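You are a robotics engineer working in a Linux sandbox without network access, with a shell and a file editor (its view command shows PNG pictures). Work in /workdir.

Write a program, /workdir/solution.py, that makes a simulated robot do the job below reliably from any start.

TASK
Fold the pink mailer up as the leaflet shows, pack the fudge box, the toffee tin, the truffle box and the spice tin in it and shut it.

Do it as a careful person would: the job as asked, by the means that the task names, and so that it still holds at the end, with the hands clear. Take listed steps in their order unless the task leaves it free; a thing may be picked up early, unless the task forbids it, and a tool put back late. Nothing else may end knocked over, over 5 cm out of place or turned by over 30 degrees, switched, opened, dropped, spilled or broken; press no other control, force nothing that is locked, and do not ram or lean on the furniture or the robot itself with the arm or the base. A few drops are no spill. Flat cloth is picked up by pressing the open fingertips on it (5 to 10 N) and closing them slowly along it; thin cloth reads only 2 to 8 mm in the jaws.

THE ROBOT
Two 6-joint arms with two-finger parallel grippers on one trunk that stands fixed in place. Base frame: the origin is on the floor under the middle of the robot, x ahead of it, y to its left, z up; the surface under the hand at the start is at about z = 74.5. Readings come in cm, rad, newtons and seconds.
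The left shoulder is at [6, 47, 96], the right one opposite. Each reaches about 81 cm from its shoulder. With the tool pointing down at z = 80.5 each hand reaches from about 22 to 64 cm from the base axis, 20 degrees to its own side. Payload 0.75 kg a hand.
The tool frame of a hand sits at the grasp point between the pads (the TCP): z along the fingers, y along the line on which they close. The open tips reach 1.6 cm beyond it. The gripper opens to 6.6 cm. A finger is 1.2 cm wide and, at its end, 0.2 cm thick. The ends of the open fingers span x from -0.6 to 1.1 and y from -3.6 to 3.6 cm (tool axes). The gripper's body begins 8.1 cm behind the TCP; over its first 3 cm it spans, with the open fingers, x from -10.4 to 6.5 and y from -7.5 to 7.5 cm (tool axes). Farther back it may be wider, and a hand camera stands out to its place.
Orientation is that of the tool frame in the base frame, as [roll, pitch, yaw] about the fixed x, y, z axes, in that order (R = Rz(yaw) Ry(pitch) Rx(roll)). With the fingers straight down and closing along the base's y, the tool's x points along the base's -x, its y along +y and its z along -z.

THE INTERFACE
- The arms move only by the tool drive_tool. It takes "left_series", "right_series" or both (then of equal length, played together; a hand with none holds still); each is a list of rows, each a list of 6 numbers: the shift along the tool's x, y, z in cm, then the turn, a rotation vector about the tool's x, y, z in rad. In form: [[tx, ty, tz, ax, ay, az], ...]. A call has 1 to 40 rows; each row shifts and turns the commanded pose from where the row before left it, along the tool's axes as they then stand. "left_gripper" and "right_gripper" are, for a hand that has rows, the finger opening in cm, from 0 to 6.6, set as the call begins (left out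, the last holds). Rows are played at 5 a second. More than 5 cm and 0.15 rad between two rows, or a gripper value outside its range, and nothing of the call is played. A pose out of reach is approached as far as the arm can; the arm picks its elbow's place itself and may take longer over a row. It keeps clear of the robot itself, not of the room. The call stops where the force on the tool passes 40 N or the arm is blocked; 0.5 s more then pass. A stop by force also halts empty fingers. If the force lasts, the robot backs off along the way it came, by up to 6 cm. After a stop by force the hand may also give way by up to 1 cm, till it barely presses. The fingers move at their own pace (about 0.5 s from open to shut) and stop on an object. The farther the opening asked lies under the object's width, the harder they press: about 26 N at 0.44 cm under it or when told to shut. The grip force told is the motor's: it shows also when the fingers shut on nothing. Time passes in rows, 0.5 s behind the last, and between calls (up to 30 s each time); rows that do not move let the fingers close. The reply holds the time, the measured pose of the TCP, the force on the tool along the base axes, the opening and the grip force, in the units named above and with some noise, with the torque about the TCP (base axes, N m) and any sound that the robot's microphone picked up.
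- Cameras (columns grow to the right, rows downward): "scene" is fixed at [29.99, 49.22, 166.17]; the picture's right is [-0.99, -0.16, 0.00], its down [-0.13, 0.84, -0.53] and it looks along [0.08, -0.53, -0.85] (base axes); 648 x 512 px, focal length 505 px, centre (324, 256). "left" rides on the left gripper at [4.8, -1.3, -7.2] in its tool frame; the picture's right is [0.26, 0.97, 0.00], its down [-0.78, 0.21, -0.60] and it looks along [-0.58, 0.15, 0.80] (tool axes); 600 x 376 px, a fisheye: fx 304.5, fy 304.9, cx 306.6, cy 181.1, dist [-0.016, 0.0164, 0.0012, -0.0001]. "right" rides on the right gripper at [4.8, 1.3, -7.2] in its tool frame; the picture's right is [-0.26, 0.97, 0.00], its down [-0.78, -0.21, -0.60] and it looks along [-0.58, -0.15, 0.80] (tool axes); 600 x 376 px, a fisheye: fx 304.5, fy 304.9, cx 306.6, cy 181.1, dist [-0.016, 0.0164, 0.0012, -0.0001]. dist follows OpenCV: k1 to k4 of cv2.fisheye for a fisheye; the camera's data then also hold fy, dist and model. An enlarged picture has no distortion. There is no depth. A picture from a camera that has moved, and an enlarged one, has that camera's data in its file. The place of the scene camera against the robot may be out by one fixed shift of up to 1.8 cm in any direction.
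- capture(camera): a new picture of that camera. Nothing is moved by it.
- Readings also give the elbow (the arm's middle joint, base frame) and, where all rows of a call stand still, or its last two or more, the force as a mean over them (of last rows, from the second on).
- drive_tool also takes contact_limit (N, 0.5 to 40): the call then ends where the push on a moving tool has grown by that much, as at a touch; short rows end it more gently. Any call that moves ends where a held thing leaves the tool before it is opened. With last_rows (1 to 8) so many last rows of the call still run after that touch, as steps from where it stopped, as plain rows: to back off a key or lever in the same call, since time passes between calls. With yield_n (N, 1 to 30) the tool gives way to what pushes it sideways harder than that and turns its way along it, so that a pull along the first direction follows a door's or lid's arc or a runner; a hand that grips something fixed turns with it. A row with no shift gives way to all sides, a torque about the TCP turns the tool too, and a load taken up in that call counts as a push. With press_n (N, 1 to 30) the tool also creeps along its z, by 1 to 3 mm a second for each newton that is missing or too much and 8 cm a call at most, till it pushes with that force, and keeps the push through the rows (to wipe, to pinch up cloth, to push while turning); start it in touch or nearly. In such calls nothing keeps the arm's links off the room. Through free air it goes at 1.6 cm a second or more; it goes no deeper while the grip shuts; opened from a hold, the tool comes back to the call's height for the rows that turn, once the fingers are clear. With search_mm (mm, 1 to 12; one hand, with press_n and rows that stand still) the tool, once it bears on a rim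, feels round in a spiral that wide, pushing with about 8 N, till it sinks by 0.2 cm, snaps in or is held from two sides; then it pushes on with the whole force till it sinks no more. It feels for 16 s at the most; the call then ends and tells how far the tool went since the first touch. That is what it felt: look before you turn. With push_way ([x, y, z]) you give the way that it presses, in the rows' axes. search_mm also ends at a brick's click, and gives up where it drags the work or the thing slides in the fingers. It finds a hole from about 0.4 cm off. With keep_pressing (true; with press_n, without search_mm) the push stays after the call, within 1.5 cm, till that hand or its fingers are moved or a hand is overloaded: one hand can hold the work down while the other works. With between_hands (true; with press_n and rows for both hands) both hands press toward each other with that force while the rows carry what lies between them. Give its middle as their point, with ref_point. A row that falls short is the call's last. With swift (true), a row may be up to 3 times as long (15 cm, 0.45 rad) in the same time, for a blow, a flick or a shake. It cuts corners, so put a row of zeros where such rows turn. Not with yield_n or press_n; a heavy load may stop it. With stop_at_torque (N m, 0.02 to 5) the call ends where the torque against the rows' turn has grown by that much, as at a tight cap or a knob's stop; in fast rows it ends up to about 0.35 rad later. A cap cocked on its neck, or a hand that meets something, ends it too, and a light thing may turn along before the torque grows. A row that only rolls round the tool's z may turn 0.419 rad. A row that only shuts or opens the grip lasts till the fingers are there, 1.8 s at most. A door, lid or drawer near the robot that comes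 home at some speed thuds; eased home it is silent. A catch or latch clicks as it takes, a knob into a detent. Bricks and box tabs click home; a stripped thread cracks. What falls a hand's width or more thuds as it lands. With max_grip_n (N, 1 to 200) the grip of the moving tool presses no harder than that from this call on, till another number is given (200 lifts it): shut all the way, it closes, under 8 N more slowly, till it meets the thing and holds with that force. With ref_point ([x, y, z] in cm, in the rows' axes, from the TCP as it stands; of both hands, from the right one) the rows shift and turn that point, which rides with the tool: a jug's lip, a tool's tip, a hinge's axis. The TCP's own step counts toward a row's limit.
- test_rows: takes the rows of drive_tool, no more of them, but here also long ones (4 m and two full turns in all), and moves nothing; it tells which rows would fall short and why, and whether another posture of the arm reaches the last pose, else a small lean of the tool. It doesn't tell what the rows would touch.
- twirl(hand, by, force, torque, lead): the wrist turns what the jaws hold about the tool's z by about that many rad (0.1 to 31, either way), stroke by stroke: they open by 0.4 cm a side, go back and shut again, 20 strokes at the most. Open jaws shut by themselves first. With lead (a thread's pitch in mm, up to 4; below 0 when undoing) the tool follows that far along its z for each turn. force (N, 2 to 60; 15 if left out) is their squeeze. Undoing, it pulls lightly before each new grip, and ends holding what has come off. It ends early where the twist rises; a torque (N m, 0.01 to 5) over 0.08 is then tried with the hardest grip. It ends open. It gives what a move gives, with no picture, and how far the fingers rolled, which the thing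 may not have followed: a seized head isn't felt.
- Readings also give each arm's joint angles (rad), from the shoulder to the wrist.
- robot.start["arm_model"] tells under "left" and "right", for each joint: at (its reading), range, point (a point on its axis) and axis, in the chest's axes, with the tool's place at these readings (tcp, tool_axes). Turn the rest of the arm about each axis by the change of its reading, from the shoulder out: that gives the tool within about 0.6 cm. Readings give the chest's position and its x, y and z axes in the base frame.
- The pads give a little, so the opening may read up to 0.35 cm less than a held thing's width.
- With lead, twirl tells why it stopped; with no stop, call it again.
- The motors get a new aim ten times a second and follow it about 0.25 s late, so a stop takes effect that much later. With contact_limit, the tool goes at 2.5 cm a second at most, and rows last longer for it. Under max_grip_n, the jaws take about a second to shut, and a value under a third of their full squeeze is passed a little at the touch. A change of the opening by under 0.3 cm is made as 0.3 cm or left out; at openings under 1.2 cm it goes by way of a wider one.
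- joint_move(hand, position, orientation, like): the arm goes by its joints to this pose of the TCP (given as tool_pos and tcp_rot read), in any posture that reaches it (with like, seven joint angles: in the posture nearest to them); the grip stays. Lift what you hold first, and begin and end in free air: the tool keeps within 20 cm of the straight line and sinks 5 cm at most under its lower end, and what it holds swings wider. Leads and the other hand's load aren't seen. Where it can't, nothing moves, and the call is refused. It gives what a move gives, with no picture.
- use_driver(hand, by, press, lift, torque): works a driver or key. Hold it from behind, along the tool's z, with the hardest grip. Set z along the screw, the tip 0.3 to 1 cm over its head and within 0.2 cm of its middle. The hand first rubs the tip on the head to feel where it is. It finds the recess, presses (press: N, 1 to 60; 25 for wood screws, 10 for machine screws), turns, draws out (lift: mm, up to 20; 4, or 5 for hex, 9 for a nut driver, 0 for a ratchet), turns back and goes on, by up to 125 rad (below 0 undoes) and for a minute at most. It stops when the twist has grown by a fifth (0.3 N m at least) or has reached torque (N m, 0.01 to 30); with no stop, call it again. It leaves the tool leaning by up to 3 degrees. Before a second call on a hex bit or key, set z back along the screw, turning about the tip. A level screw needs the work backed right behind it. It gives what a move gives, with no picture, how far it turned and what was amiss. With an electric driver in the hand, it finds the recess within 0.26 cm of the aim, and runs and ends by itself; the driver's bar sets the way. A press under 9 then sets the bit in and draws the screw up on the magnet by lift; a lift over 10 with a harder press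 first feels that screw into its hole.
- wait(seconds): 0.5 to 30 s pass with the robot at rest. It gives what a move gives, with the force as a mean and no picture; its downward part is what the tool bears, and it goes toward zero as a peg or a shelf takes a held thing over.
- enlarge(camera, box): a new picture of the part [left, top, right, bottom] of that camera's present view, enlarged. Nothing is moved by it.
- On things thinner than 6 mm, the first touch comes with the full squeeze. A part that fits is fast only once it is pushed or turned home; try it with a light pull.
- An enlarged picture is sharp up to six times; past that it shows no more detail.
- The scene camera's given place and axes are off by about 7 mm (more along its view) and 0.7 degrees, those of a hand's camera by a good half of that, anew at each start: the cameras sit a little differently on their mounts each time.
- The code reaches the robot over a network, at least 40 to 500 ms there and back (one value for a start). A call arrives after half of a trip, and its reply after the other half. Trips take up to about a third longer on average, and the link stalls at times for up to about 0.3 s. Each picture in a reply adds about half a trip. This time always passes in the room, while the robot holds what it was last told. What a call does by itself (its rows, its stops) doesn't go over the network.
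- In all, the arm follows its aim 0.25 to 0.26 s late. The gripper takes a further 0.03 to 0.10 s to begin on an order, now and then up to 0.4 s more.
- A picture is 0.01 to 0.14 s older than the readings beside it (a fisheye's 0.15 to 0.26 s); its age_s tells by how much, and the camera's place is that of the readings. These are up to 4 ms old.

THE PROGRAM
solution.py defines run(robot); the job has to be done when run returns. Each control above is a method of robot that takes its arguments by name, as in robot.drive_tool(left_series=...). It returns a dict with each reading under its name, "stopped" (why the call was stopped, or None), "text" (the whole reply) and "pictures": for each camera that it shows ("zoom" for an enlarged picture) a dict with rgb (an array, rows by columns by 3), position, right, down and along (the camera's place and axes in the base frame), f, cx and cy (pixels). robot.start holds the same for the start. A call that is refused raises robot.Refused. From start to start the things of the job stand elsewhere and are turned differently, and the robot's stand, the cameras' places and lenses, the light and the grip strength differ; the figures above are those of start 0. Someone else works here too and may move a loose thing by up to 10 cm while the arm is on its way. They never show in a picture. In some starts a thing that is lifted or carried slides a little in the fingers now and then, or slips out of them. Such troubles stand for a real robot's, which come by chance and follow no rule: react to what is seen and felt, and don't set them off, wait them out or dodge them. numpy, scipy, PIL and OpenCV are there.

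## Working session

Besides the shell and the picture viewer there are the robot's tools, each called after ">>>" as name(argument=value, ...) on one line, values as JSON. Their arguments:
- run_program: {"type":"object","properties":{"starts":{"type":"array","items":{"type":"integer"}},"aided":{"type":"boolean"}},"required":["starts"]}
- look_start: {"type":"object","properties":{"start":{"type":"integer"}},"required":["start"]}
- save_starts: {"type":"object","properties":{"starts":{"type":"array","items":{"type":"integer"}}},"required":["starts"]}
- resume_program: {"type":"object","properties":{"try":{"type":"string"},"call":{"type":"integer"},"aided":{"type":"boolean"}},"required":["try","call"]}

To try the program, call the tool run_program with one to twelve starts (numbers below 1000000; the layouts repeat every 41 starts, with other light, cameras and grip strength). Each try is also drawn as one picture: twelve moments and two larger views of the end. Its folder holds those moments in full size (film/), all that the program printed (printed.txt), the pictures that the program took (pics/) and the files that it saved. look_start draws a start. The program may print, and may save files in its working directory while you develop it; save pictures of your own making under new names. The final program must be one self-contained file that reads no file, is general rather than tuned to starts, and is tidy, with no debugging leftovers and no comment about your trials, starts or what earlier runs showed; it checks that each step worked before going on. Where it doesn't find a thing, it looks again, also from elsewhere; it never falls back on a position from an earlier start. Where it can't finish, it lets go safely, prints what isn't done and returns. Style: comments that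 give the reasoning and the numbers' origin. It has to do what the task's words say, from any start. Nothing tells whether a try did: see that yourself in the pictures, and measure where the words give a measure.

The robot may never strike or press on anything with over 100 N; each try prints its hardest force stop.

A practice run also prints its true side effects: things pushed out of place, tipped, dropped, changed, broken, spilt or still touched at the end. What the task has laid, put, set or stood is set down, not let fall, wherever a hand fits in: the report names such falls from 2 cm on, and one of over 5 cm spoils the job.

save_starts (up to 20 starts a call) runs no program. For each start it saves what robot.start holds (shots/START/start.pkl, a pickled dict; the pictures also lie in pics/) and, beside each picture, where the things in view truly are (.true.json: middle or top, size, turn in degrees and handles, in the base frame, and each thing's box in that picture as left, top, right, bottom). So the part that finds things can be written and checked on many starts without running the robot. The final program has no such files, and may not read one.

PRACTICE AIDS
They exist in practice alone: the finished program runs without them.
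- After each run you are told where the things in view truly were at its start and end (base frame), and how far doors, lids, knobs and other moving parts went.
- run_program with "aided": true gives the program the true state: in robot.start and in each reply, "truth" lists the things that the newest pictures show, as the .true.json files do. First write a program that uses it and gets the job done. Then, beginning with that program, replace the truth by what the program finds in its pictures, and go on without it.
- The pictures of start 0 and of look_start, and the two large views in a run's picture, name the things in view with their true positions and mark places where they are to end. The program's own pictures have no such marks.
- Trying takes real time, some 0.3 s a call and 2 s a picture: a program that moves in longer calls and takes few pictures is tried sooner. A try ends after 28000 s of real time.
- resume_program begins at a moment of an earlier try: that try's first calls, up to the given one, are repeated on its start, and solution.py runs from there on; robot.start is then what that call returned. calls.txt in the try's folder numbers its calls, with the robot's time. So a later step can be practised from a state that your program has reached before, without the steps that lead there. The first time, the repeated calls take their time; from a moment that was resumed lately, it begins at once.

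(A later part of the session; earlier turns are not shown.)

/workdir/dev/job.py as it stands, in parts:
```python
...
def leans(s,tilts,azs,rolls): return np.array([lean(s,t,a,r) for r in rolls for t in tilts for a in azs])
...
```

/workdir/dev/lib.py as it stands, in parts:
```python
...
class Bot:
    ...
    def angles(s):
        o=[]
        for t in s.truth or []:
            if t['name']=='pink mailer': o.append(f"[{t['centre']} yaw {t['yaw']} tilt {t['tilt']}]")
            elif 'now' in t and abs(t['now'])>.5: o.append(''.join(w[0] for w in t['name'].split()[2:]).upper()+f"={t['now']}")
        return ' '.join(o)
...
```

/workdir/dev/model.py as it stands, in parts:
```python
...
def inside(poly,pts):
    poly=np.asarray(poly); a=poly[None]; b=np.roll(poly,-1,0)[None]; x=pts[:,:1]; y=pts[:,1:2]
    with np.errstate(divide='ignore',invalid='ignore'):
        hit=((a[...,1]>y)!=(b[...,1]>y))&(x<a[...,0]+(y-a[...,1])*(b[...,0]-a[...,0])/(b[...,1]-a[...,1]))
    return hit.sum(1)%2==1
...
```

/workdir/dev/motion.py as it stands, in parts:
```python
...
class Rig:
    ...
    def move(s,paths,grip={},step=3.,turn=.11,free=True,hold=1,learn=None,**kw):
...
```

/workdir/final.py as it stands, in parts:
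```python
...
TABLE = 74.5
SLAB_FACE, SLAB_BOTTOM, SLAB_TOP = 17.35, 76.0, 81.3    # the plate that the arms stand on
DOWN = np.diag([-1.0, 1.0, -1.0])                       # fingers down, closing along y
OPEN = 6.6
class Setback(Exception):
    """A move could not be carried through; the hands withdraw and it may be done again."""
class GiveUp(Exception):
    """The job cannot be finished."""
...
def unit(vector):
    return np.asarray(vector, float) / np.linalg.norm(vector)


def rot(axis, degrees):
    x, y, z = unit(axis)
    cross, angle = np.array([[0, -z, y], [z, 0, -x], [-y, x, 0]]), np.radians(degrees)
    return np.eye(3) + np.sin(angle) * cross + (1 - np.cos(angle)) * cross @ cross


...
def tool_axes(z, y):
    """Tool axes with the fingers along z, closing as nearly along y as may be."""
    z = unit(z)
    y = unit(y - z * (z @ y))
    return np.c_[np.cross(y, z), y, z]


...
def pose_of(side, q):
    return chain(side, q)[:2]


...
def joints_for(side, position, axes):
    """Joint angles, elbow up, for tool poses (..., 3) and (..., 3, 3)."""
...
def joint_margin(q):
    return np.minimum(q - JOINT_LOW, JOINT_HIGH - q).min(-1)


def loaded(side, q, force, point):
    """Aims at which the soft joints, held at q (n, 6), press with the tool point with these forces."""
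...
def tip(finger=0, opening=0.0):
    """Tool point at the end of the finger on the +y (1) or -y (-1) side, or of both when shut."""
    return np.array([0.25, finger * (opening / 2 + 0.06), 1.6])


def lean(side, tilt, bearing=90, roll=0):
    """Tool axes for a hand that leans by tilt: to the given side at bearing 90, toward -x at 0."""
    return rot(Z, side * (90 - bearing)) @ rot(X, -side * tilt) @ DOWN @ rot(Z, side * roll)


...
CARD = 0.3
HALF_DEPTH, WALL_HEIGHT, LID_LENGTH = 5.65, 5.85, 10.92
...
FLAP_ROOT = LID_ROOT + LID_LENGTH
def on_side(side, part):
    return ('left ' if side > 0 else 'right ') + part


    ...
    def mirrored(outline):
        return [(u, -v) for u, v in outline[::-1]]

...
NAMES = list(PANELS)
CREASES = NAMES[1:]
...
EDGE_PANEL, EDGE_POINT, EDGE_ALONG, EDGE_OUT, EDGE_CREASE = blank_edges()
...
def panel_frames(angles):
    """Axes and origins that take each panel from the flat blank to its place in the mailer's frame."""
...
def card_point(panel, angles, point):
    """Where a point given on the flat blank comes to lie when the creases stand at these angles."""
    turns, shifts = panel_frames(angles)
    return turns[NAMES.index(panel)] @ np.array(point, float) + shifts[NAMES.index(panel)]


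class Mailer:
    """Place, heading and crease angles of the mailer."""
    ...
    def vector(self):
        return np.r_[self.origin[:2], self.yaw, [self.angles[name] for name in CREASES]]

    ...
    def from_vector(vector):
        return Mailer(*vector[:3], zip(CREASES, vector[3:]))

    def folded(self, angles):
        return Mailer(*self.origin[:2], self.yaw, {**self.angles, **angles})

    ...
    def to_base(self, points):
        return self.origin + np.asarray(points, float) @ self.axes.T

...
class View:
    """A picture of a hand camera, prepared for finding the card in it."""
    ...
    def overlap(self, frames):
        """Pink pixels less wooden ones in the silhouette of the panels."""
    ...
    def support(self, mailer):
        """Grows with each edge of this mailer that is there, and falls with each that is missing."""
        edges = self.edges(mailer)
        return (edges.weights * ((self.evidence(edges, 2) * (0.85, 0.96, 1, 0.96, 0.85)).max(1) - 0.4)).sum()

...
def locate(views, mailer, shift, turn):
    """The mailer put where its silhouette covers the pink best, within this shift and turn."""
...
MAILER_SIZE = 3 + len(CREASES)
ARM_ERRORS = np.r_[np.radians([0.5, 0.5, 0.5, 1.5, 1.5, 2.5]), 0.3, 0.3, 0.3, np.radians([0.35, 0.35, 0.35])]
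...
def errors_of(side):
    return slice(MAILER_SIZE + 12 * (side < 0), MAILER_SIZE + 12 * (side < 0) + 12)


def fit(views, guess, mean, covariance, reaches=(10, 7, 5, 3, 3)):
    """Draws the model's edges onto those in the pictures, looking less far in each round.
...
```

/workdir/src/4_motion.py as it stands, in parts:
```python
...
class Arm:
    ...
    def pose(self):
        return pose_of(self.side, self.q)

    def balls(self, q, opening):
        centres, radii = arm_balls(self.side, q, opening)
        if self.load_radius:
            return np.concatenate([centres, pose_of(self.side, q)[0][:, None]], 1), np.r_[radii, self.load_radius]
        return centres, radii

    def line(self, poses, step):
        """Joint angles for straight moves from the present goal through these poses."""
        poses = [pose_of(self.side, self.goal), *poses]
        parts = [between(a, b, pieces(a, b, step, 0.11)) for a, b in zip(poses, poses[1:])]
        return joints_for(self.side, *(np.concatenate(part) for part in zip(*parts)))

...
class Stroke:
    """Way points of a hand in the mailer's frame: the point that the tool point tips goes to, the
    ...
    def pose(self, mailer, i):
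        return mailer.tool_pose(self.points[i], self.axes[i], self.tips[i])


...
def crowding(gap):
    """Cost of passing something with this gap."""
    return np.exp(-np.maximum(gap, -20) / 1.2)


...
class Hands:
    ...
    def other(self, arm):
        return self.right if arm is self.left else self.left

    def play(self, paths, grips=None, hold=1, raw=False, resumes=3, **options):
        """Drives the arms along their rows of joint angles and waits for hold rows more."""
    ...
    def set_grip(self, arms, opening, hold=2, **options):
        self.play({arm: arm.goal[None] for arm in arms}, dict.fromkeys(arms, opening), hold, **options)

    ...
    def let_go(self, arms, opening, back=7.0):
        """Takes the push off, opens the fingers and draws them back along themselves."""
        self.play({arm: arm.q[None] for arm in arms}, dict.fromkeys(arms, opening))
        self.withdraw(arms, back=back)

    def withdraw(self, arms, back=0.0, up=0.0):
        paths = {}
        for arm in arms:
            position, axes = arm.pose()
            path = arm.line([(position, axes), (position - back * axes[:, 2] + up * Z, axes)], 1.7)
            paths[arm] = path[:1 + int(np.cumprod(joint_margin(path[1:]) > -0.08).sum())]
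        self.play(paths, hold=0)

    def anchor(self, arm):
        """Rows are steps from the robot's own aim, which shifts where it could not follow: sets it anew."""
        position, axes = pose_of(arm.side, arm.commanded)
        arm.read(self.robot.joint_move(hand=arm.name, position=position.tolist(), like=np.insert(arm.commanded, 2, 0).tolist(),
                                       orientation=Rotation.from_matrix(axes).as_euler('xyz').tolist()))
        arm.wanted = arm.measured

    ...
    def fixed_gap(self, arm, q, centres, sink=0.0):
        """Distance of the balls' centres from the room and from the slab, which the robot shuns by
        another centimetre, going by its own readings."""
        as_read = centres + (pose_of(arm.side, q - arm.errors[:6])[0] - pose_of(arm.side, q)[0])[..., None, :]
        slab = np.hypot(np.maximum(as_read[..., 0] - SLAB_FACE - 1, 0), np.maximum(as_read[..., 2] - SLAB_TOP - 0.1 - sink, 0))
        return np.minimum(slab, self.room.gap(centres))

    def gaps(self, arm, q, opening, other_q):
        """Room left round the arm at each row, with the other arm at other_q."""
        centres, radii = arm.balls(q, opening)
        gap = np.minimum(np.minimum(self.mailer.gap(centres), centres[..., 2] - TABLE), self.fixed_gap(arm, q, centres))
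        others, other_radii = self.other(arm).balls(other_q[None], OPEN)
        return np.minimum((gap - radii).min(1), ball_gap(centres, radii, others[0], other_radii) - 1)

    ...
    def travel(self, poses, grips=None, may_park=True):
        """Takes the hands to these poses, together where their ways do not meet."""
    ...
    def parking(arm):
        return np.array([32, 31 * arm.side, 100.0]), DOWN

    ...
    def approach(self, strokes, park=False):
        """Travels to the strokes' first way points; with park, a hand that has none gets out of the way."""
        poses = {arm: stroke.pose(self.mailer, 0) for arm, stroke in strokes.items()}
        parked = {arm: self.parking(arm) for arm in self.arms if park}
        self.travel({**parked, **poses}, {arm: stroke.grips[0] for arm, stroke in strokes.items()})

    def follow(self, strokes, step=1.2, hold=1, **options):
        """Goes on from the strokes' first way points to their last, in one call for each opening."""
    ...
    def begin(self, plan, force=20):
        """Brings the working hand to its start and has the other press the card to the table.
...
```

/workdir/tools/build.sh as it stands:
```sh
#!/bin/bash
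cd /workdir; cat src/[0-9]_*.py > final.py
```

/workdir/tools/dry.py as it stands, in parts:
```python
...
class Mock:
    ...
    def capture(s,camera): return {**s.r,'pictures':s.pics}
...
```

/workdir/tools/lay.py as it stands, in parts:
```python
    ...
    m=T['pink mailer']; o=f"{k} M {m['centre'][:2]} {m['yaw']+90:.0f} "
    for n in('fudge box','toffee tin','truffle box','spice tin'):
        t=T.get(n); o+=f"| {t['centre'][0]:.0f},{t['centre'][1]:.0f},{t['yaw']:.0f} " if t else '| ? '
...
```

```bash
cd /workdir; df -h /workdir | tail -1; cat >> src/2_vision.py <<'EOF'


def refine(views, mailer, errors, spreads, reaches=(10, 7, 5, 3, 3)):
    """The mailer fitted with the arms' errors known, and the share of its edges that were found."""
    mean = np.r_[mailer.vector(), errors]
    spread = np.r_[2.0, 2.0, 8.0, [spreads.get(name, 2.5) for name in CREASES], np.full(len(errors), 1e-6)]
    estimate, _, found = fit(views, mean, mean, np.diag(spread ** 2), reaches)
    return Mailer.from_vector(estimate[:MAILER_SIZE]), found


def likeness(views, mailer):
    frames = mailer.frames()
    return sum(view.support(mailer) + 0.1 * view.overlap(frames) for view in views)


def interpret(views, before, hopes, errors, lost):
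    """The mailer that explains the views best, whether or not the creases in hopes went as hoped."""
    spreads, results = dict.fromkeys(hopes, 12.0), []
    for mailer in (before.folded(hopes), before)[:1 + bool(hopes)]:
        mailer = locate(views, mailer, *((12, 180) if lost else (0, 0)))
        mailer, _ = refine(views, mailer, errors, spreads)
        for name in hopes:
            trials = [mailer.folded({name: angle}) for angle in (mailer.angles[name], *range(-6, 125, 3))]
            mailer = max(trials, key=lambda trial: likeness(views, trial) - 0.05 * abs(trial.angles[name] - mailer.angles[name]))
        results.append(refine(views, mailer, errors, spreads, (5, 3, 3)))
    return max(results, key=lambda result: likeness(views, result[0]))
EOF
cat > src/3_items.py <<'EOF'

# ---------------------------------------------------------------------- the things to be packed

BOARD_TOP, BOARD_HALF = TABLE + 0.8, np.array([10.0, 6.0])


class Item:
    """A box or tin: its size, the side on which it is laid out, its place (u, v) in the mailer and
    the leans about v and u with which a hand gets it there past the lid and the walls."""

    def __init__(self, name, size, side, berth, leans):
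        self.name, self.size, self.side, self.berth, self.leans = name, size, side, berth, leans
        self.is_round, self.top, self.yaw, self.packed = size[0] == size[1], None, 0.0, False


def items_to_pack():
    """In the order of packing: a box at each end and the tins in a row between them."""
    return [Item('fudge box', (6.2, 4.0, 2.0), 1, (0, 5.2), (22, 17)),
            Item('toffee tin', (4.6, 4.6, 2.0), 1, (2.8, 0), (33, 0)),
            Item('truffle box', (6.6, 3.6, 2.1), -1, (0, -5.3), (22, 17)),
            Item('spice tin', (4.6, 4.6, 2.0), -1, (-2.1, 0), (10, 0))]


class Room:
    """What stands on the table besides the mailer."""

    def __init__(self):
        self.items, self.boards, self.leaflet = items_to_pack(), [], None

    def note_leaflet(self, blank):
        """It stands a few centimetres behind the flat blank and leans back."""
        flap = blank.rim()[EDGE_PANEL == NAMES.index('flap')]
        self.leaflet = np.array([flap[:, 0].max() + 4, flap[:, 1].mean(), TABLE])

    def note_boards(self):
        """Each board lies lengthwise under its two things."""
        pairs = [[item.top for item in self.items if item.side == side and item.top is not None] for side in (1, -1)]
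        self.boards = [((a + b) / 2, rot(Z, np.degrees(np.arctan2(*(a - b)[1::-1])))) for a, b in (p for p in pairs if len(p) == 2)]

    def gap(self, points):
        gap = np.full(points.shape[:-1], 99.0)
        for middle, axes in self.boards:
            beside = np.linalg.norm(np.maximum(np.abs((points - middle) @ axes[:, :2]) - BOARD_HALF, 0), axis=-1)
            gap = np.minimum(gap, np.hypot(beside, np.maximum(points[..., 2] - BOARD_TOP, 0)))
        for item in self.items:
            if item.top is not None:
                beside = np.maximum(np.linalg.norm((points - item.top)[..., :2], axis=-1) - item.size[0] / 2 - 0.3, 0)
                gap = np.minimum(gap, np.hypot(beside, np.maximum(points[..., 2] - item.top[2], 0)))
        if self.leaflet is not None:
            before = (points - self.leaflet) @ rot(Y, 30) @ -X
            gap = np.minimum(gap, np.maximum(before, np.abs(points[..., 1] - self.leaflet[1]) - 24))
        return gap
EOF
cat > src/5_look.py <<'EOF'

# ----------------------------------------------------------------------------------- looking

def viewpoint(arm, target, distance, tilt, bearing, roll=0):
    """Tool pose from which the camera sees the target just beyond the open fingertips."""
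    axes = lean(arm.side, tilt, bearing, roll)
    return target - axes @ (distance * rot(Y, -19) @ Z + arm.mount[0]), axes


class Eyes(Hands):
    """Keeps the model of the mailer and of the things up to date."""

    def __init__(self, robot):
        super().__init__(robot)
        self.hopes = {}

    def view(self, arm):
        return View(arm, self.robot.capture(camera=arm.name)['pictures'][arm.name], self.other(arm))

    def can_go(self, arm, pose, room=3):
        q = joints_for(arm.side, *pose)
        return joint_margin(q) > 0.1 and self.gaps(arm, q[None], OPEN, joints_for(-arm.side, *self.parking(self.other(arm))))[0] > room

    def retire(self, poses):
        """Takes the open hands to poses in free air and makes sure of the robot's aim there."""
        self.travel(poses, dict.fromkeys(poses, OPEN))
        for arm in poses:
            if np.abs(arm.measured - arm.commanded - JOINT_LAG.mean(0)).max() > 0.04 or \
                    np.abs(arm.q - joints_for(arm.side, *poses[arm])).max() > 0.02:
                self.anchor(arm)

    def calibrate(self):
        """Finds the flat blank and, from views of it in unlike postures, how the joints' zeros and the
        cameras' mounts are off. That takes the fingertips' error from several millimetres to about one."""
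        wide = np.r_[8.0, 8.0, 20.0] ** 2
        estimate = np.r_[self.mailer.vector(), np.zeros(24)]
        covariance = np.diag(np.r_[wide, np.full(len(CREASES), 0.1), ARM_ERRORS ** 2, ARM_ERRORS ** 2])
        # Target on the blank (u, v), distance, tilt, bearing, roll.
        postures = [((7, 14), 36, 0, 90, 0), ((6, 12), 22, 50, 90, 0), ((12, 11), 22, 35, 30, 0), ((8, 13), 20, 20, 60, -90),
                    ((14, 11), 24, 30, 45, 180), ((4, 13), 20, 25, 100, 90), ((12, 10), 26, 40, 70, 0)]
        good = dict.fromkeys(self.arms, 0)
        for turn, ((u, v), *posture) in enumerate(postures * 2):
            if turn >= len(postures) and min(good.values()) >= 4:
                break
            poses = {arm: viewpoint(arm, self.mailer.to_base((u, 0, 0)) + v * arm.side * Y, *posture) for arm in self.arms}
            poses = {arm: pose for arm, pose in poses.items() if self.can_go(arm, pose)}
            try:
                self.retire({arm: poses.get(arm, self.parking(arm)) for arm in self.arms})
            except Setback:
                continue
            for arm in poses:
                view, results = self.view(arm), []
                for spread, reach in ((0, (0, 0)), (1, (12, 36))):      # where it was, else wherever it has been put
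                    guess, prior = estimate.copy(), covariance.copy()
                    prior[:3, :3] += spread * np.diag(wide)
                    if spread or not good[arm]:
                        guess[:3] = locate([view], self.mailer, *reach).vector()[:3]
                    new, new_covariance, found = fit([view], guess, estimate, prior, (20, 14, 10, 7, 5, 3, 3))
                    surprise = (new - estimate) @ np.linalg.solve(prior, new - estimate)
                    results.append((found - 0.01 * surprise - 0.15 * spread, new, new_covariance))
                    view.place(arm.errors)
                merit, new, new_covariance = max(results, key=lambda result: result[0])
                if merit > 0.35:
                    estimate, covariance, good[arm] = new, new_covariance, good[arm] + 1
                    self.mailer = Mailer(*estimate[:3])
                    for each in self.arms:
                        each.errors = estimate[errors_of(each.side)]
            if self.room.leaflet is None and any(good.values()):
                self.room.note_leaflet(self.mailer)
        if min(good.values()) < 3:
            raise GiveUp('the flat mailer was not found')

    def look(self, holder=None):
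        """Fits the mailer to new pictures, from further places as long as they leave it in doubt."""
        views, errors = [], np.r_[self.left.errors, self.right.errors]
        for turn, (distance, tilt, bearing) in enumerate(((32, 32, 70), (38, 20, 90), (30, 50, 80), (34, 35, 40))):
            rim = self.mailer.folded(self.hopes).rim()
            middle = (rim.min(0) + rim.max(0) + 2 * self.mailer.to_base((0, 0, 3))) / 4
            poses = {}
            for arm in self.arms:
                options = [viewpoint(arm, middle + 5 * arm.side * Y, distance + more, tilt, bearing - less)
                           for more, less in itertools.product((0, 4, 8), (0, 20))]
                if arm is not holder:
                    poses[arm] = next((pose for pose in options if self.can_go(arm, pose)), self.parking(arm))
            try:
                self.retire(poses)
            except Setback:
                pass
            views = views[-2:] + [self.view(arm) for arm in poses]
            mailer, found = self.interpret(views, errors)
            if found > 0.45:
                self.mailer, self.hopes = mailer, {}
                return
        raise GiveUp('the mailer cannot be made out')

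    def interpret(self, views, errors):
        mailer, found = interpret(views, self.mailer, self.hopes, errors, False)
        return (mailer, found) if found > 0.45 else interpret(views, self.mailer, self.hopes, errors, True)

    def survey(self):
        """Finds the things on their boards."""
        views = {arm: [] for arm in self.arms}
        for x, y, tilt, bearing in ((38, 36, 0, 90), (46, 36, 15, 20)):
            self.retire({arm: viewpoint(arm, np.array([x, y * arm.side, TABLE]), 36, tilt, bearing) for arm in self.arms})
            for arm in self.arms:
                views[arm].append(self.view(arm))
        self.find_items(views)
        self.room.note_boards()
EOF
cat > src/6_fold.py <<'EOF'

# ----------------------------------------------------------------------------------- folding

# A crease springs back to about half of the angle that it was bent to, so each is bent well past
# its place. Way points are given for the left side and mirrored.
FLOOR_SPOTS = np.array([(1, -3), (3, -3), (3, -7), (-3.5, -7)])
SHOULDER_DOWN = np.eye(6)[1]
PRY_STYLES = ((30, 10, 10), (20, 15, 12), (13, 16, 10), (25, 20, 15))      # tilt, lean along the edge, swivel


def mirror(side, points):
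    return np.array(points, float) * (1, side, 1)[:np.shape(points)[-1]]


def scoop(out, tilt, along, finger):
    """Axes of an open hand whose given finger lies toward out and lowest, leaning along the edge too."""
    level = np.c_[finger * np.cross(Z, out), finger * out, -Z]
    return rot(out, -along) @ rot(np.cross(Z, out), tilt) @ level


def from_front(tilt, lean_about_u=0):
    """Closing along v and leaning toward the front wall, the camera's bracket away from the lid."""
    return rot(X, -lean_about_u) @ rot(Y, -tilt) @ DOWN @ rot(Z, 180)


def chain_of(side, angles):
    return {on_side(side, part): angle for part, angle in zip(('outer', 'top', 'inner'), angles)}


class Folder(Eyes):
    """The moves that make a tray of the flat blank."""

    attempt = 0

    def angle(self, part, side=0):
        return self.mailer.angles[on_side(side, part) if side else part]

    def point(self, panel, angles, point):
        return card_point(panel, {**self.mailer.angles, **angles}, point)

    def until(self, done, move, failure, tries=5):
        """Makes the move and looks, till it is seen to be done."""
        for attempt in range(tries):
            if done():
                return
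            self.attempt = attempt
            try:
                move()
            except Setback as setback:
                print('Trying again:', setback)
                self.recover()
            self.look()
        if not done():
            raise GiveUp(failure)

    def recover(self):
        """Opens the fingers off whatever they pinch and draws the hands back."""
        for arm in self.arms:
            arm.load_radius = 0.0
            try:
                self.play({arm: arm.q[None]}, {arm: arm.opening + 1.5}, max_grip_n=200)
                self.withdraw([arm], back=5, up=1)
            except Setback:
                pass

    def either_hand(self, planner):
        """The better of the two hands' plans; the hands take turns at being favoured."""
        return min((planner(arm) for arm in self.arms),
                   key=lambda plan: plan.cost + 0.3 * (plan.arm is self.arms[self.attempt // 2 % 2]) * (self.attempt > 1))

    def release(self, plan):
        if plan.holder is not None:
            self.withdraw([self.other(plan.arm)], up=3)

    def perform(self, plan, step):
        self.begin(plan)
        self.follow({plan.arm: plan.stroke}, step)
        self.release(plan)

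    # Getting under the flat card.

    def pry_plan(self, arm, u, v, height, shape, spots):
        edge, out, strokes = np.array([u, v * arm.side, 0]), arm.side * Y, []
        for (i, (tilt, along, swivel)), finger, way in itertools.product(enumerate(PRY_STYLES), (1, -1), (1, -1)):
            axes = rot(Z, way * swivel) @ scoop(out, tilt, way * along, finger)     # the lower corner leads
            corners = [tip(finger, grip) - 0.5 * np.sign(axes[2, 0]) * X for grip in (OPEN, OPEN, 3.6)]
            points = edge + [0.9 * out + 3 * Z, 0.7 * out + 0.7 * Z, height * Z - 1.6 * out]
            strokes.append(Stroke(points, axes, corners, OPEN, cost=0.2 * ((i - self.attempt) % len(PRY_STYLES))))
        return self.plan(arm, strokes, [{}, {}, shape], mirror(arm.side, spots), bare=7.2, sink=1.3)

    def pry(self, plan, span, height):
        """Lifts a flat panel, span from its crease, by friction on its cut edge.

        The corner of one finger is set on the table and closed against the edge with a weak grip, which
        keeps the push even while the hand rises along the edge's arc. The table's pressure is dosed with
        the shoulder joint alone, since friction hides such small forces from the readings.
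        """
        arm, corner, out = plan.arm, plan.stroke.tips[0], self.mailer.axes @ (plan.arm.side * Y)

        def corner_height(q):
            position, axes = pose_of(arm.side, q)
            return (position + axes @ corner)[2] - TABLE

        self.begin(plan)
        self.follow({arm: plan.stroke[:2]}, 1)
        slack = (arm.commanded - arm.measured)[1]
        sinking = (corner_height(arm.q) - corner_height(arm.q + 1e-3 * SHOULDER_DOWN)) / 1e-3
        touch = np.outer(np.linspace(0.25, 1, 4), SHOULDER_DOWN) * (corner_height(arm.q) + 0.9) / sinking
        self.play({arm: arm.commanded + arm.errors[:6] + touch}, raw=True)
        position, axes = arm.pose()
        inward = np.linspace(arm.q, joints_for(arm.side, position - 1.1 * out, axes), 3)[1:]
        self.play({arm: inward + (slack + 0.01) * SHOULDER_DOWN}, {arm: 1.6}, hold=3, raw=True, max_grip_n=4.5)
        lead = (arm.commanded - arm.measured) * (1 - SHOULDER_DOWN)
        self.play({arm: [arm.q + lead + (slack + 0.007) * SHOULDER_DOWN]}, hold=0, raw=True)
        lead = (arm.commanded - arm.measured) * (1 - SHOULDER_DOWN) + (0.005 - arm.lag[1, 1]) * SHOULDER_DOWN
        (position, axes), rise = arm.pose(), np.linspace(0, height, int(height / 0.35) + 1)[:, None]
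        arc = joints_for(arm.side, position + rise * Z - (span - np.sqrt(span ** 2 - rise ** 2)) * out, axes)
        self.play({arm: np.r_[[arm.q + 0.015 * SHOULDER_DOWN], arc] + lead}, hold=0, raw=True)
        position, axes = arm.pose()
        self.play({arm: arm.line([(position + 1.5 * (out + Z), axes)], 1)}, {arm: OPEN}, hold=0, max_grip_n=200)
        self.release(plan)

    def tilt_by(self, arm, part, crease, u, root, top):
        """Pinches a raised wing or ear and swings the stiffer panel that carries it off the table."""
        side, panel, sense = arm.side, on_side(arm.side, part), np.sign(u)
        swings = (0, top / 3, 2 * top / 3, top, top / 2)
        shapes = [{}, {}, {panel: 20}] + [{crease: swing, panel: 45} for swing in swings]
        points = [*mirror(side, [(u, root + 8.5, 2.5), (u, root + 7.4, 0.45), (u, root + 3.5, 0.45)])]
        points += [self.point(panel, shape, (u, side * (root + 2.3), CARD / 2)) for shape in shapes[3:]]
        strokes = [Stroke(points, [rot(Y, -sense * swing) @ lean(side, 44) @ rot(Y, swivel) for swing in (0, 0, 0) + swings],
                          [tip(side, 4.5)] * 3 + [tip()] * 5, [4.5] * 3 + [0] * 5, cost=0.01 * abs(swivel))
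                   for swivel in range(-30, 31, 10)]
        plan = self.plan(arm, strokes, shapes, mirror(side, FLOOR_SPOTS), bare=6)
        self.begin(plan)
        self.follow({arm: plan.stroke[:4]}, 0.8, hold=2)
        self.follow({arm: plan.stroke[3:]})
        self.let_go([arm], 3.5, back=6)
        self.release(plan)

    # Back wall and lid.

    def pry_wing(self):
        spots = [(17.6, v) for v in (3, 0, -3, -6)] + [(14, -3)]
        plan = self.either_hand(lambda arm: self.pry_plan(arm, 17.6, 13.05, 3.2, {on_side(arm.side, 'wing'): 40}, spots))
        self.hopes = {on_side(plan.arm.side, 'wing'): 18}
        self.pry(plan, 4.9, 3.2)

    def sweep_plan(self, arm):
        """One open finger slips under the lid beside the flap and sweeps it upright."""
        side, back, lid, swings = arm.side, self.angle('back'), self.angle('lid'), (8, 20, 35, 55, 75, 90, 103)
        shapes = [{}] * 3 + [{'back': max(swing, back), 'lid': lid + min(swing, 12)} for swing in (*swings, 75, 45, 45)]
        places = [(6.2, -1.1)] * len(swings) + [(6.2, -2), (6.2, -3.5), (18, -3.5)]
        points = [*mirror(side, [(23, 11, 3.5), (23, 10, 0.45), (22.7, 6.6, 0.45)])]
        points += [self.point('lid', {**shape, 'lid': shape['lid'] - 3}, (22.5, side * v, w)) for shape, (v, w) in zip(shapes[3:], places)]
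        strokes = [Stroke(points, [rot(Z, side * swivel) @ rot(Y, -min(share * swing + lid * (swing > 0), most)) @ lean(side, min(45 + swing, 62))
                                   for swing in (0, 0, 0, *swings, 75, 55, 55)], tip(side, OPEN), OPEN, cost=0.01 * swivel + 0.6 - share)
                   for swivel in (0, 10, 20) for share, most in ((0.6, 58), (0.5, 45))]
        return self.plan(arm, strokes, shapes, mirror(side, [(3, -3), (-3.5, -7), (3, -12), (2, -17.5)]), bare=7)

    def lift_lid(self):
        arm = max(self.arms, key=lambda arm: self.angle('wing', arm.side))
        if self.point('lid', {}, (FLAP_ROOT, 0, 0))[2] > 1.2:
            plan = self.either_hand(self.sweep_plan)
            self.hopes = {'back': 39, 'lid': 11}
            self.begin(plan)
            self.follow({plan.arm: plan.stroke[:3]}, 0.9)
            self.follow({plan.arm: plan.stroke[2:]}, 2.5)
            self.release(plan)
        elif self.angle('wing', arm.side) > 10:
            self.hopes = {'back': 2, 'lid': 10, on_side(arm.side, 'wing'): 20}
            self.tilt_by(arm, 'wing', 'back', 18, 8.15, 60)
        else:
            self.pry_wing()

    def bend_back_plan(self, arm):
        """The shut fingers push the lid from behind, lower and lower, till the back wall lies over the floor."""
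        side, back, lid = arm.side, self.angle('back'), self.angle('lid')
        # Back wall, lid, point on the lid (u, v, w), tilt of the hand.
        table = [(back, lid, 21.5, 16, -4.5, 62), (back, lid, 21.5, 5.5, -4, 62), (back + 4, lid + 3, 21, 5.5, -0.5, 62)]
        table += [(max(swing, back + 4), 23, 21, 5.5, -0.5, 62) for swing in (55, 70, 85, 100)]
        table += [(115, 20, 19, 3, -0.3, 40), (130, 15, 16, 3, -0.3, 40), (145, 5, 12, 3, -0.3, 40), (125, 5, 12, 5.5, -0.3, 40),
                  (100, 5, 12, 5.5, -0.3, 40), (80, 5, 12, 5.5, -0.3, 40), (62, 5, 12, 5.5, -0.3, 40), (62, 5, 12, 20, -3, 45)]
        shapes = [{'back': row[0], 'lid': row[1]} for row in table]
        points = [self.point('lid', shape, mirror(side, row[2:5])) for shape, row in zip(shapes, table)]
        shapes[-2:] = [{'back': 75}] * 2
        strokes = [Stroke(points, [lean(side, row[5], first if row[5] > 50 else then) for row in table])
                   for first in (90, 100, 110) for then in (100, 115, 130)]
        return self.plan(arm, strokes, shapes, mirror(side, [(2, -17.5), (0, -13)]), bare=6)

    def bend_back(self):
        self.hopes = {'back': 72, 'lid': 11}
        self.perform(self.either_hand(self.bend_back_plan), 2)

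    def raise_back_wall(self):
        self.until(lambda: self.angle('back') > 25, self.lift_lid, 'the lid does not come off the table', 10)
        self.until(lambda: self.angle('back') > 60, self.bend_back, 'the back wall does not stay up')

    # Front wall and ears.

    def working_place(self):
        """Far enough from the slab for a hand at the front wall, square to the robot and clear of the boards."""
        start, ends = self.mailer.vector()[:3], np.array([(u, v, 0.5) for u in (-6, 0, 6) for v in (-21.5, 21.5)])

        def cost(place):
            way = min(self.room.gap(Mailer(*pose).to_base(ends)).min() for pose in np.linspace(start, place, 5)[1:])
            return (crowding(self.room.gap(Mailer(*place).to_base(ends)).min() - 2.5) + crowding(way)
                    + np.abs(place - (35.5, 0, 0)) @ (0.05, 0.02, 0.01))

        return min(np.array(list(itertools.product((35.5, 37), range(-12, 9, 2), range(-12, 13, 6)))), key=cost)

    def drag(self, place):
        """Both hands press on the flat side walls and slide the mailer."""
        spots = {arm: self.descent(Stroke([(1, 17.5 * arm.side, CARD)], self.mailer.axes.T @ DOWN), 10) for arm in self.arms}
        self.approach(spots)
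        self.follow(spots, 0.8)
        start = self.mailer.vector()[:3]
        pull = 3 * unit(np.r_[(place - start)[:2], 1e-6]) - 10 * Z
        self.play({arm: loaded(arm.side, self.carried(arm, spot, place, 0.8, 2.3), pull, tip()) for arm, spot in spots.items()})
        self.mailer = Mailer(*place, self.mailer.angles)
        self.withdraw(self.arms, up=3)

    def carried(self, arm, stroke, place, step=1.0, turn=5.0):
        """Rows in which the hand keeps the stroke's last pose on the mailer while that goes to place."""
        start = self.mailer.vector()[:3]
        count = int(max(np.linalg.norm((place - start)[:2]) / step, abs(place[2] - start[2]) / turn)) + 2
        poses = [stroke.pose(Mailer(*pose), -1) for pose in np.linspace(start, place, count)]
        return joints_for(arm.side, *(np.array(part) for part in zip(*poses)))

    def settle(self):
        place = self.working_place()
        self.until(lambda: (np.abs(self.mailer.vector()[:3] - place) < (2, 3, 7)).all(), lambda: self.drag(place),
                   'the mailer does not slide to its working place')

    def bend_front_plan(self, arm):
        """One open finger hooks under the front wall's edge and pushes the wall over."""
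        front, v = self.angle('front'), 4.5 * arm.side
        below = min(1.7, self.point('front', {}, (-11.48, v, 0))[2] - 0.4)

        def under(angle):
            return self.point('front', {'front': angle}, (-11.48, v, 0)) + (0.22 * below + 0.25, 0, -0.97 * below)

        swings = [front] + [swing for swing in range(25, 122, 12) if swing > front + 5]
        points = [under(front) + (-1.3, 0, 2), under(front) - 1.2 * X]
        points += [under(swing) if swing < 77 else self.point('front', {'front': swing}, (-9.9, v, 0)) for swing in swings]
        points += [self.point('front', {'front': swing}, (-9.9, v, -0.8)) for swing in (95, 70, 50)] + [(-10.3, v, 8)]
        shapes = [{'front': swing} for swing in (front, front, *swings, 95, 70, 56, 56)]
        strokes = [Stroke(points, scoop(-X, tilt, along, finger), tip(finger, OPEN), OPEN, cost=0.1 * (tilt < 10))
                   for finger in (1, -1) for along in range(-30, 31, 10) for tilt in (13, 7)]
        return self.plan(arm, strokes, shapes, mirror(arm.side, [(3, -3), (3, -7)]), bare=7.2)

    def lift_front(self):
        arm = max(self.arms, key=lambda arm: self.angle('front ear', arm.side))
        if self.angle('front') > 9:
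            self.hopes = {'front': 56}
            self.perform(self.either_hand(self.bend_front_plan), 1.1)
        elif self.angle('front ear', arm.side) > 10:
            self.hopes = {'front': 14, on_side(arm.side, 'front ear'): 25}
            self.tilt_by(arm, 'front ear', 'front', -8.6, 9.0, 46)
        else:
            plan = self.either_hand(lambda arm: self.pry_plan(arm, -8.3, 14.23, 3.2, {on_side(arm.side, 'front ear'): 40}, FLOOR_SPOTS))
            self.hopes = {on_side(plan.arm.side, 'front ear'): 18}
            self.pry(plan, 5.23, 3.2)

    def raise_front_wall(self):
        self.until(lambda: self.angle('front') > 42, self.lift_front, 'the front wall does not stay up', 10)

    def fold_ear(self, arm, part):
        """The shut fingers come behind an ear and push it round till it lies against its wall."""
        side, ear, sense = arm.side, on_side(arm.side, part), 1 if part == 'back ear' else -1
        now = self.mailer.angles[ear]
        # Angle, height on the wall, distance from the ear's crease, distance behind it.
        table = [(now, 3.2, 8, 2), (now, 3.2, 4, 1.6)]
        table += [(swing, np.interp(swing, (20, 100), (3, 1.7)), np.interp(swing, (60, 110), (3.8, 4.3)), 0.2)
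                  for swing in np.linspace(now + 5, 165, 9)]
        table += [(swing, 2, 4.3, 0.2) for swing in (130, 100, 70)] + [(60, 4, 8, 1.5)]
        points = [self.point(ear, {ear: swing}, (sense * (HALF_DEPTH + up), side * (9 + out), -behind)) for swing, up, out, behind in table]
        shapes = [{ear: max(row[0], 85) if i > 10 else row[0]} for i, row in enumerate(table)]
        strokes = [Stroke(points, [lean(side, tilt, 90 + sense * np.interp(row[0], (30, 150), (first, then)), roll) for row in table])
                   for tilt in (52, 40, 30) for first in (0, 15) for then in (0, -20, -40) for roll in (0, 90, -90)]
        self.hopes = {ear: 85, part.split()[0]: self.angle(part.split()[0])}
        self.perform(self.plan(arm, strokes, shapes, mirror(side, [(0, -3), (0, -7), (2, -13)])), 1.2)

    def fold_ears(self):
        for arm, part in itertools.product(self.arms, ('back ear', 'front ear')):
            self.until(lambda: self.angle(part, arm.side) > 68, lambda: self.fold_ear(arm, part), 'an ear does not stay folded')

    # Side walls.

    def rim_of_side(self, side):
        return self.point(on_side(side, 'inner'), {}, (0, 21.35 * side, 0))

    def lift_side(self, arm):
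        side = arm.side
        if self.rim_of_side(side)[2] < 0.9:
            self.hopes = chain_of(side, (1, 12, 3))
            return self.pry(self.pry_plan(arm, 0, 21.35, 5, chain_of(side, (20, 10, 10)), [(0, -3), (0, 0), (0, 3)]), 9, 5)
        # The fingertips' v and w, and the three creases.
        table = np.array([(23.5, 2.5, 1, 12, 3), (23, 0.5, 1, 12, 3), (20.3, 0.5, 1, 12, 3), (19, 1.7, 10, 12, 4), (17.5, 4, 18, 25, 10),
                          (15, 7, 20, 42, 16), (12.5, 8.4, 45, 40, 15), (11, 8.6, 60, 36, 12), (15, 9, 30, 25, 8), (20, 9, 28, 22, 6)])
        strokes = [Stroke(np.c_[0 * table[:, 0], side * table[:, 0], table[:, 1]], lean(side, tilt, bearing, roll), cost=0.01 * abs(tilt - 38))
                   for tilt in (30, 38, 45) for bearing in (60, 75, 90) for roll in (0, 180)]
        self.hopes = chain_of(side, (28, 22, 6))
        self.perform(self.plan(arm, strokes, [chain_of(side, row[2:]) for row in table], mirror(side, [(0, -3), (0, 0), (0, 3)]), bare=6), 1.1)

    def raise_sides(self):
        for arm in self.arms:
            self.until(lambda: self.rim_of_side(arm.side)[2] > 4.5, lambda: self.lift_side(arm), 'a side wall does not come up', 8)

    def front_grasp(self, v, axes):
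        """The stroke that takes the front wall between the fingers and stands it upright."""
        u = min(self.point('front', {}, (-11.5, v, 0))[0] + 2, -HALF_DEPTH)
        return Stroke([(u, v, 2.1) - 6.5 * axes[:, 2], (u, v, 2.1), (-HALF_DEPTH, v, 2.1)], axes, grips=(OPEN, OPEN, 0))

    def grasp(self, arm, stroke):
        self.approach({arm: stroke}, park=True)
        self.follow({arm: stroke[:2]}, 1.5)
        self.follow({arm: stroke[1:]}, 0.6, hold=3)
        if not 0.08 < arm.opening < 1.6:
            raise Setback('the wall is not between the fingers')

    def carry(self, arm, stroke, place):
        self.play({arm: self.carried(arm, stroke, place)})
        self.mailer = Mailer(*place, self.mailer.angles)

    def carry_margin(self, arm, stroke, place):
        rows = self.carried(arm, stroke, place)
        return joint_margin(rows).min() if np.abs(np.diff(rows, axis=0)).max() < 1 else -1

    def nearest_turn(self, yaw):
        return self.mailer.yaw + (yaw - self.mailer.yaw + 180) % 360 - 180

    def turn(self, x, yaw):
        """Slides the mailer by its front wall to x on the middle line, turned to yaw."""
        near = self.nearest_turn(yaw)
        options = [(arm, self.front_grasp(v, lean(1, 0, 90, roll)), np.array([x, 0, goal]))
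                   for arm in self.arms for v in (-4, 4) for roll in (90, -90) for goal in (near - 360, near, near + 360)
                   if abs(goal - self.mailer.yaw) < 230]
        arm, stroke, place = max(options, key=lambda option: self.carry_margin(*option))
        self.hopes = {'front': self.angle('front')}
        self.grasp(arm, stroke)
        self.carry(arm, stroke, place)
        self.let_go([arm], OPEN)

    def turn_to(self, x, yaw, within):
        self.until(lambda: (np.abs(self.mailer.vector()[:3] - (x, 0, self.nearest_turn(yaw))) < within).all(),
                   lambda: self.turn(x, yaw), 'the mailer cannot be turned')

    def is_locked(self, side):
        """An outer wall whose tabs are not in their slots springs far back."""
        return self.angle('outer', side) > 80 and self.angle('top', side) + self.angle('inner', side) > 165

    def roll_in(self, arm, side):
        """Raises a side wall, rolls its inner half over the ears and squeezes the tabs into their slots.

        The inner finger drags the inner wall down while the outer one, leaning on the outer wall, keeps
        that upright; the squeeze comes low down, where it swings the tabs home.
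        """
        rim = self.rim_of_side(side)
        # The inner fingertip's v and w, tilt, opening, inward push, and the three creases.
        table = np.array([
            (max(abs(rim[1]) + 3, 20), min(4, rim[2] - 1.5), 38, 0, 0, 25, 22, 6), (17.5, min(4, rim[2] - 1.5), 38, 0, 0, 25, 25, 10),
            (15, 7, 42, 0, 0, 28, 40, 15), (12.5, 8.4, 45, 0, 1, 45, 40, 15), (10, 8.6, 45, 0, 2, 70, 35, 12),
            (10, 8.6, 45, 3.7, 2, 70, 35, 12), (8, 8.3, 45, 3.7, 3, 90, 35, 12), (6.8, 7.3, 44, 3.7, 4, 90, 50, 15),
            (6.2, 5.9, 30, 3.7, 4, 90, 75, 20), (5.8, 4.5, 14, 3.7, 3, 90, 90, 30), (5.7, 3.3, 3, 3.7, 2, 90, 90, 45),
            (6.4, 2.8, 0, 3, 1, 90, 90, 55), (6.4, 0.9, 0, 3, 1, 90, 90, 65), (8.4, 1.2, 0, 1, 0, 90, 88, 88)])
        v, w, tilts, grips, pushes = table[:, :5].T
        strokes = [Stroke(np.c_[1.6 + 0 * v, side * v, w], [from_front(along, side * tilt) for tilt in tilts],
                          [tip(side, grip) for grip in grips], grips, np.outer(pushes, -side * Y), 0.01 * abs(along - 28))
                   for along in (14, 21, 28, 35)]
        plan = self.plan(arm, strokes, [chain_of(side, row[5:]) for row in table], bare=9.5, beside=self.other(arm).q)
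        self.hopes = chain_of(side, (90, 82, 98))
        self.approach({arm: plan.stroke})
        self.follow({arm: plan.stroke}, 1)
        self.set_grip([arm], 0, hold=4)
        self.let_go([arm], 4, back=8)

    def seat(self, arm, side):
        """Presses the rolled wall's top down, so that the tabs sit fully in their slots."""
        spots = [Stroke([(-2.5, 8.5 * side, 6.4)], rot(Y, -tilt) @ DOWN @ rot(Z, roll), cost=0.01 * abs(tilt - 22))
                 for tilt in (12, 22, 32) for roll in (90, -90, 180)]
        descent = self.descent(self.plan(arm, spots, [{}], bare=3.5, beside=self.other(arm).q).stroke, 18)
        self.hopes = chain_of(side, (90, 91, 89))
        self.approach({arm: descent})
        self.follow({arm: descent}, 0.8, hold=2)
        self.withdraw([arm], up=3)

    def lock_side(self, holder, side):
        self.look(holder)
        self.roll_in(self.other(holder), side)
        self.look(holder)
        if self.angle('outer', side) > 80 and self.angle('top', side) + self.angle('inner', side) > 150:
            self.seat(self.other(holder), side)

    def lock_at_slab(self):
        """Front and back wall must both stand upright while the first side is rolled in, and only one hand
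        is free to hold: so it pinches the front wall and backs the back wall against the slab."""
        self.turn_to(36, 180, (4, 4, 20))
        yaw = self.nearest_turn(180)
        at_slab, clear = np.array([SLAB_FACE + HALF_DEPTH + CARD / 2, 0, yaw]), np.array([36, 0, yaw])
        stroke = max((self.front_grasp(-6, lean(-1, 35, 90, roll)) for roll in (90, -90)),
                     key=lambda stroke: stroke.axes[0, 2, 0] + 5 * min(self.carry_margin(self.left, stroke, at_slab), 0.1))
        self.hopes = {'front': 90}
        self.grasp(self.left, stroke)
        try:
            self.carry(self.left, stroke, at_slab)
            self.mailer, self.hopes = self.mailer.folded({'front': 90, 'back': 90}), {'front': 90, 'back': 90}
            for _ in range(2):
                self.push([self.left], -10 * X - 4 * Z, hold=2)
            self.lock_side(self.left, 1)
        except Setback:
            self.let_go([self.right], self.right.opening + 2)
            raise
        finally:        # at the slab it overhangs the table's edge, so it is never let go there
            self.travel({self.right: self.parking(self.right)})
            self.carry(self.left, stroke, clear)
            self.hopes = {**self.hopes, 'front': 85, 'back': 85}
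        self.let_go([self.left], OPEN)

    def lock_second_side(self):
        """The finished wall keeps front and back upright now, and is a handle for the other hand."""
        self.turn_to(39.5, 0, (3, 4, 12))
        handle = np.array([-1.5, 9, 3.4])
        self.grasp(self.left, Stroke([handle - 6 * from_front(25)[:, 2], handle, handle], from_front(25), grips=(4, 4, 0)))
        self.push([self.left], -6 * Z)
        self.lock_side(self.left, -1)
        self.let_go([self.left], 4)

    def lock_sides(self):
        self.until(lambda: self.is_locked(1), self.lock_at_slab, 'the first side wall does not lock')
        self.until(lambda: self.is_locked(-1), self.lock_second_side, 'the second side wall does not lock')
EOF
cat > src/7_close.py <<'EOF'

# -------------------------------------------------------------------------- packing, shutting

class Job(Folder):
    """Packs the tray and shuts its lid."""

    def pick(self, arm, item):
        along, width, options = item.leans[0], item.size[1], []
        top, item.top = item.top, None
        for yaw in np.arange(0, 360, 15) if item.is_round else item.yaw + np.array([0, 180]):
            axes = rot(Z, yaw) @ from_front(along)
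            position = top - (item.size[2] - 0.8) * Z - axes @ tip()
            q = joints_for(arm.side, position, axes)
            centres, radii = arm.balls(q[None], OPEN)
            room = np.minimum(self.mailer.gap(centres), self.fixed_gap(arm, q[None], centres)) - radii
            options.append((crowding(room.min()) + crowding(12 * joint_margin(q)) + 0.05 * np.abs(q - arm.q).sum(), position, axes))
        _, position, axes = min(options, key=lambda option: option[0])
        self.travel({arm: (position + 6 * Z, axes)}, {arm: OPEN})
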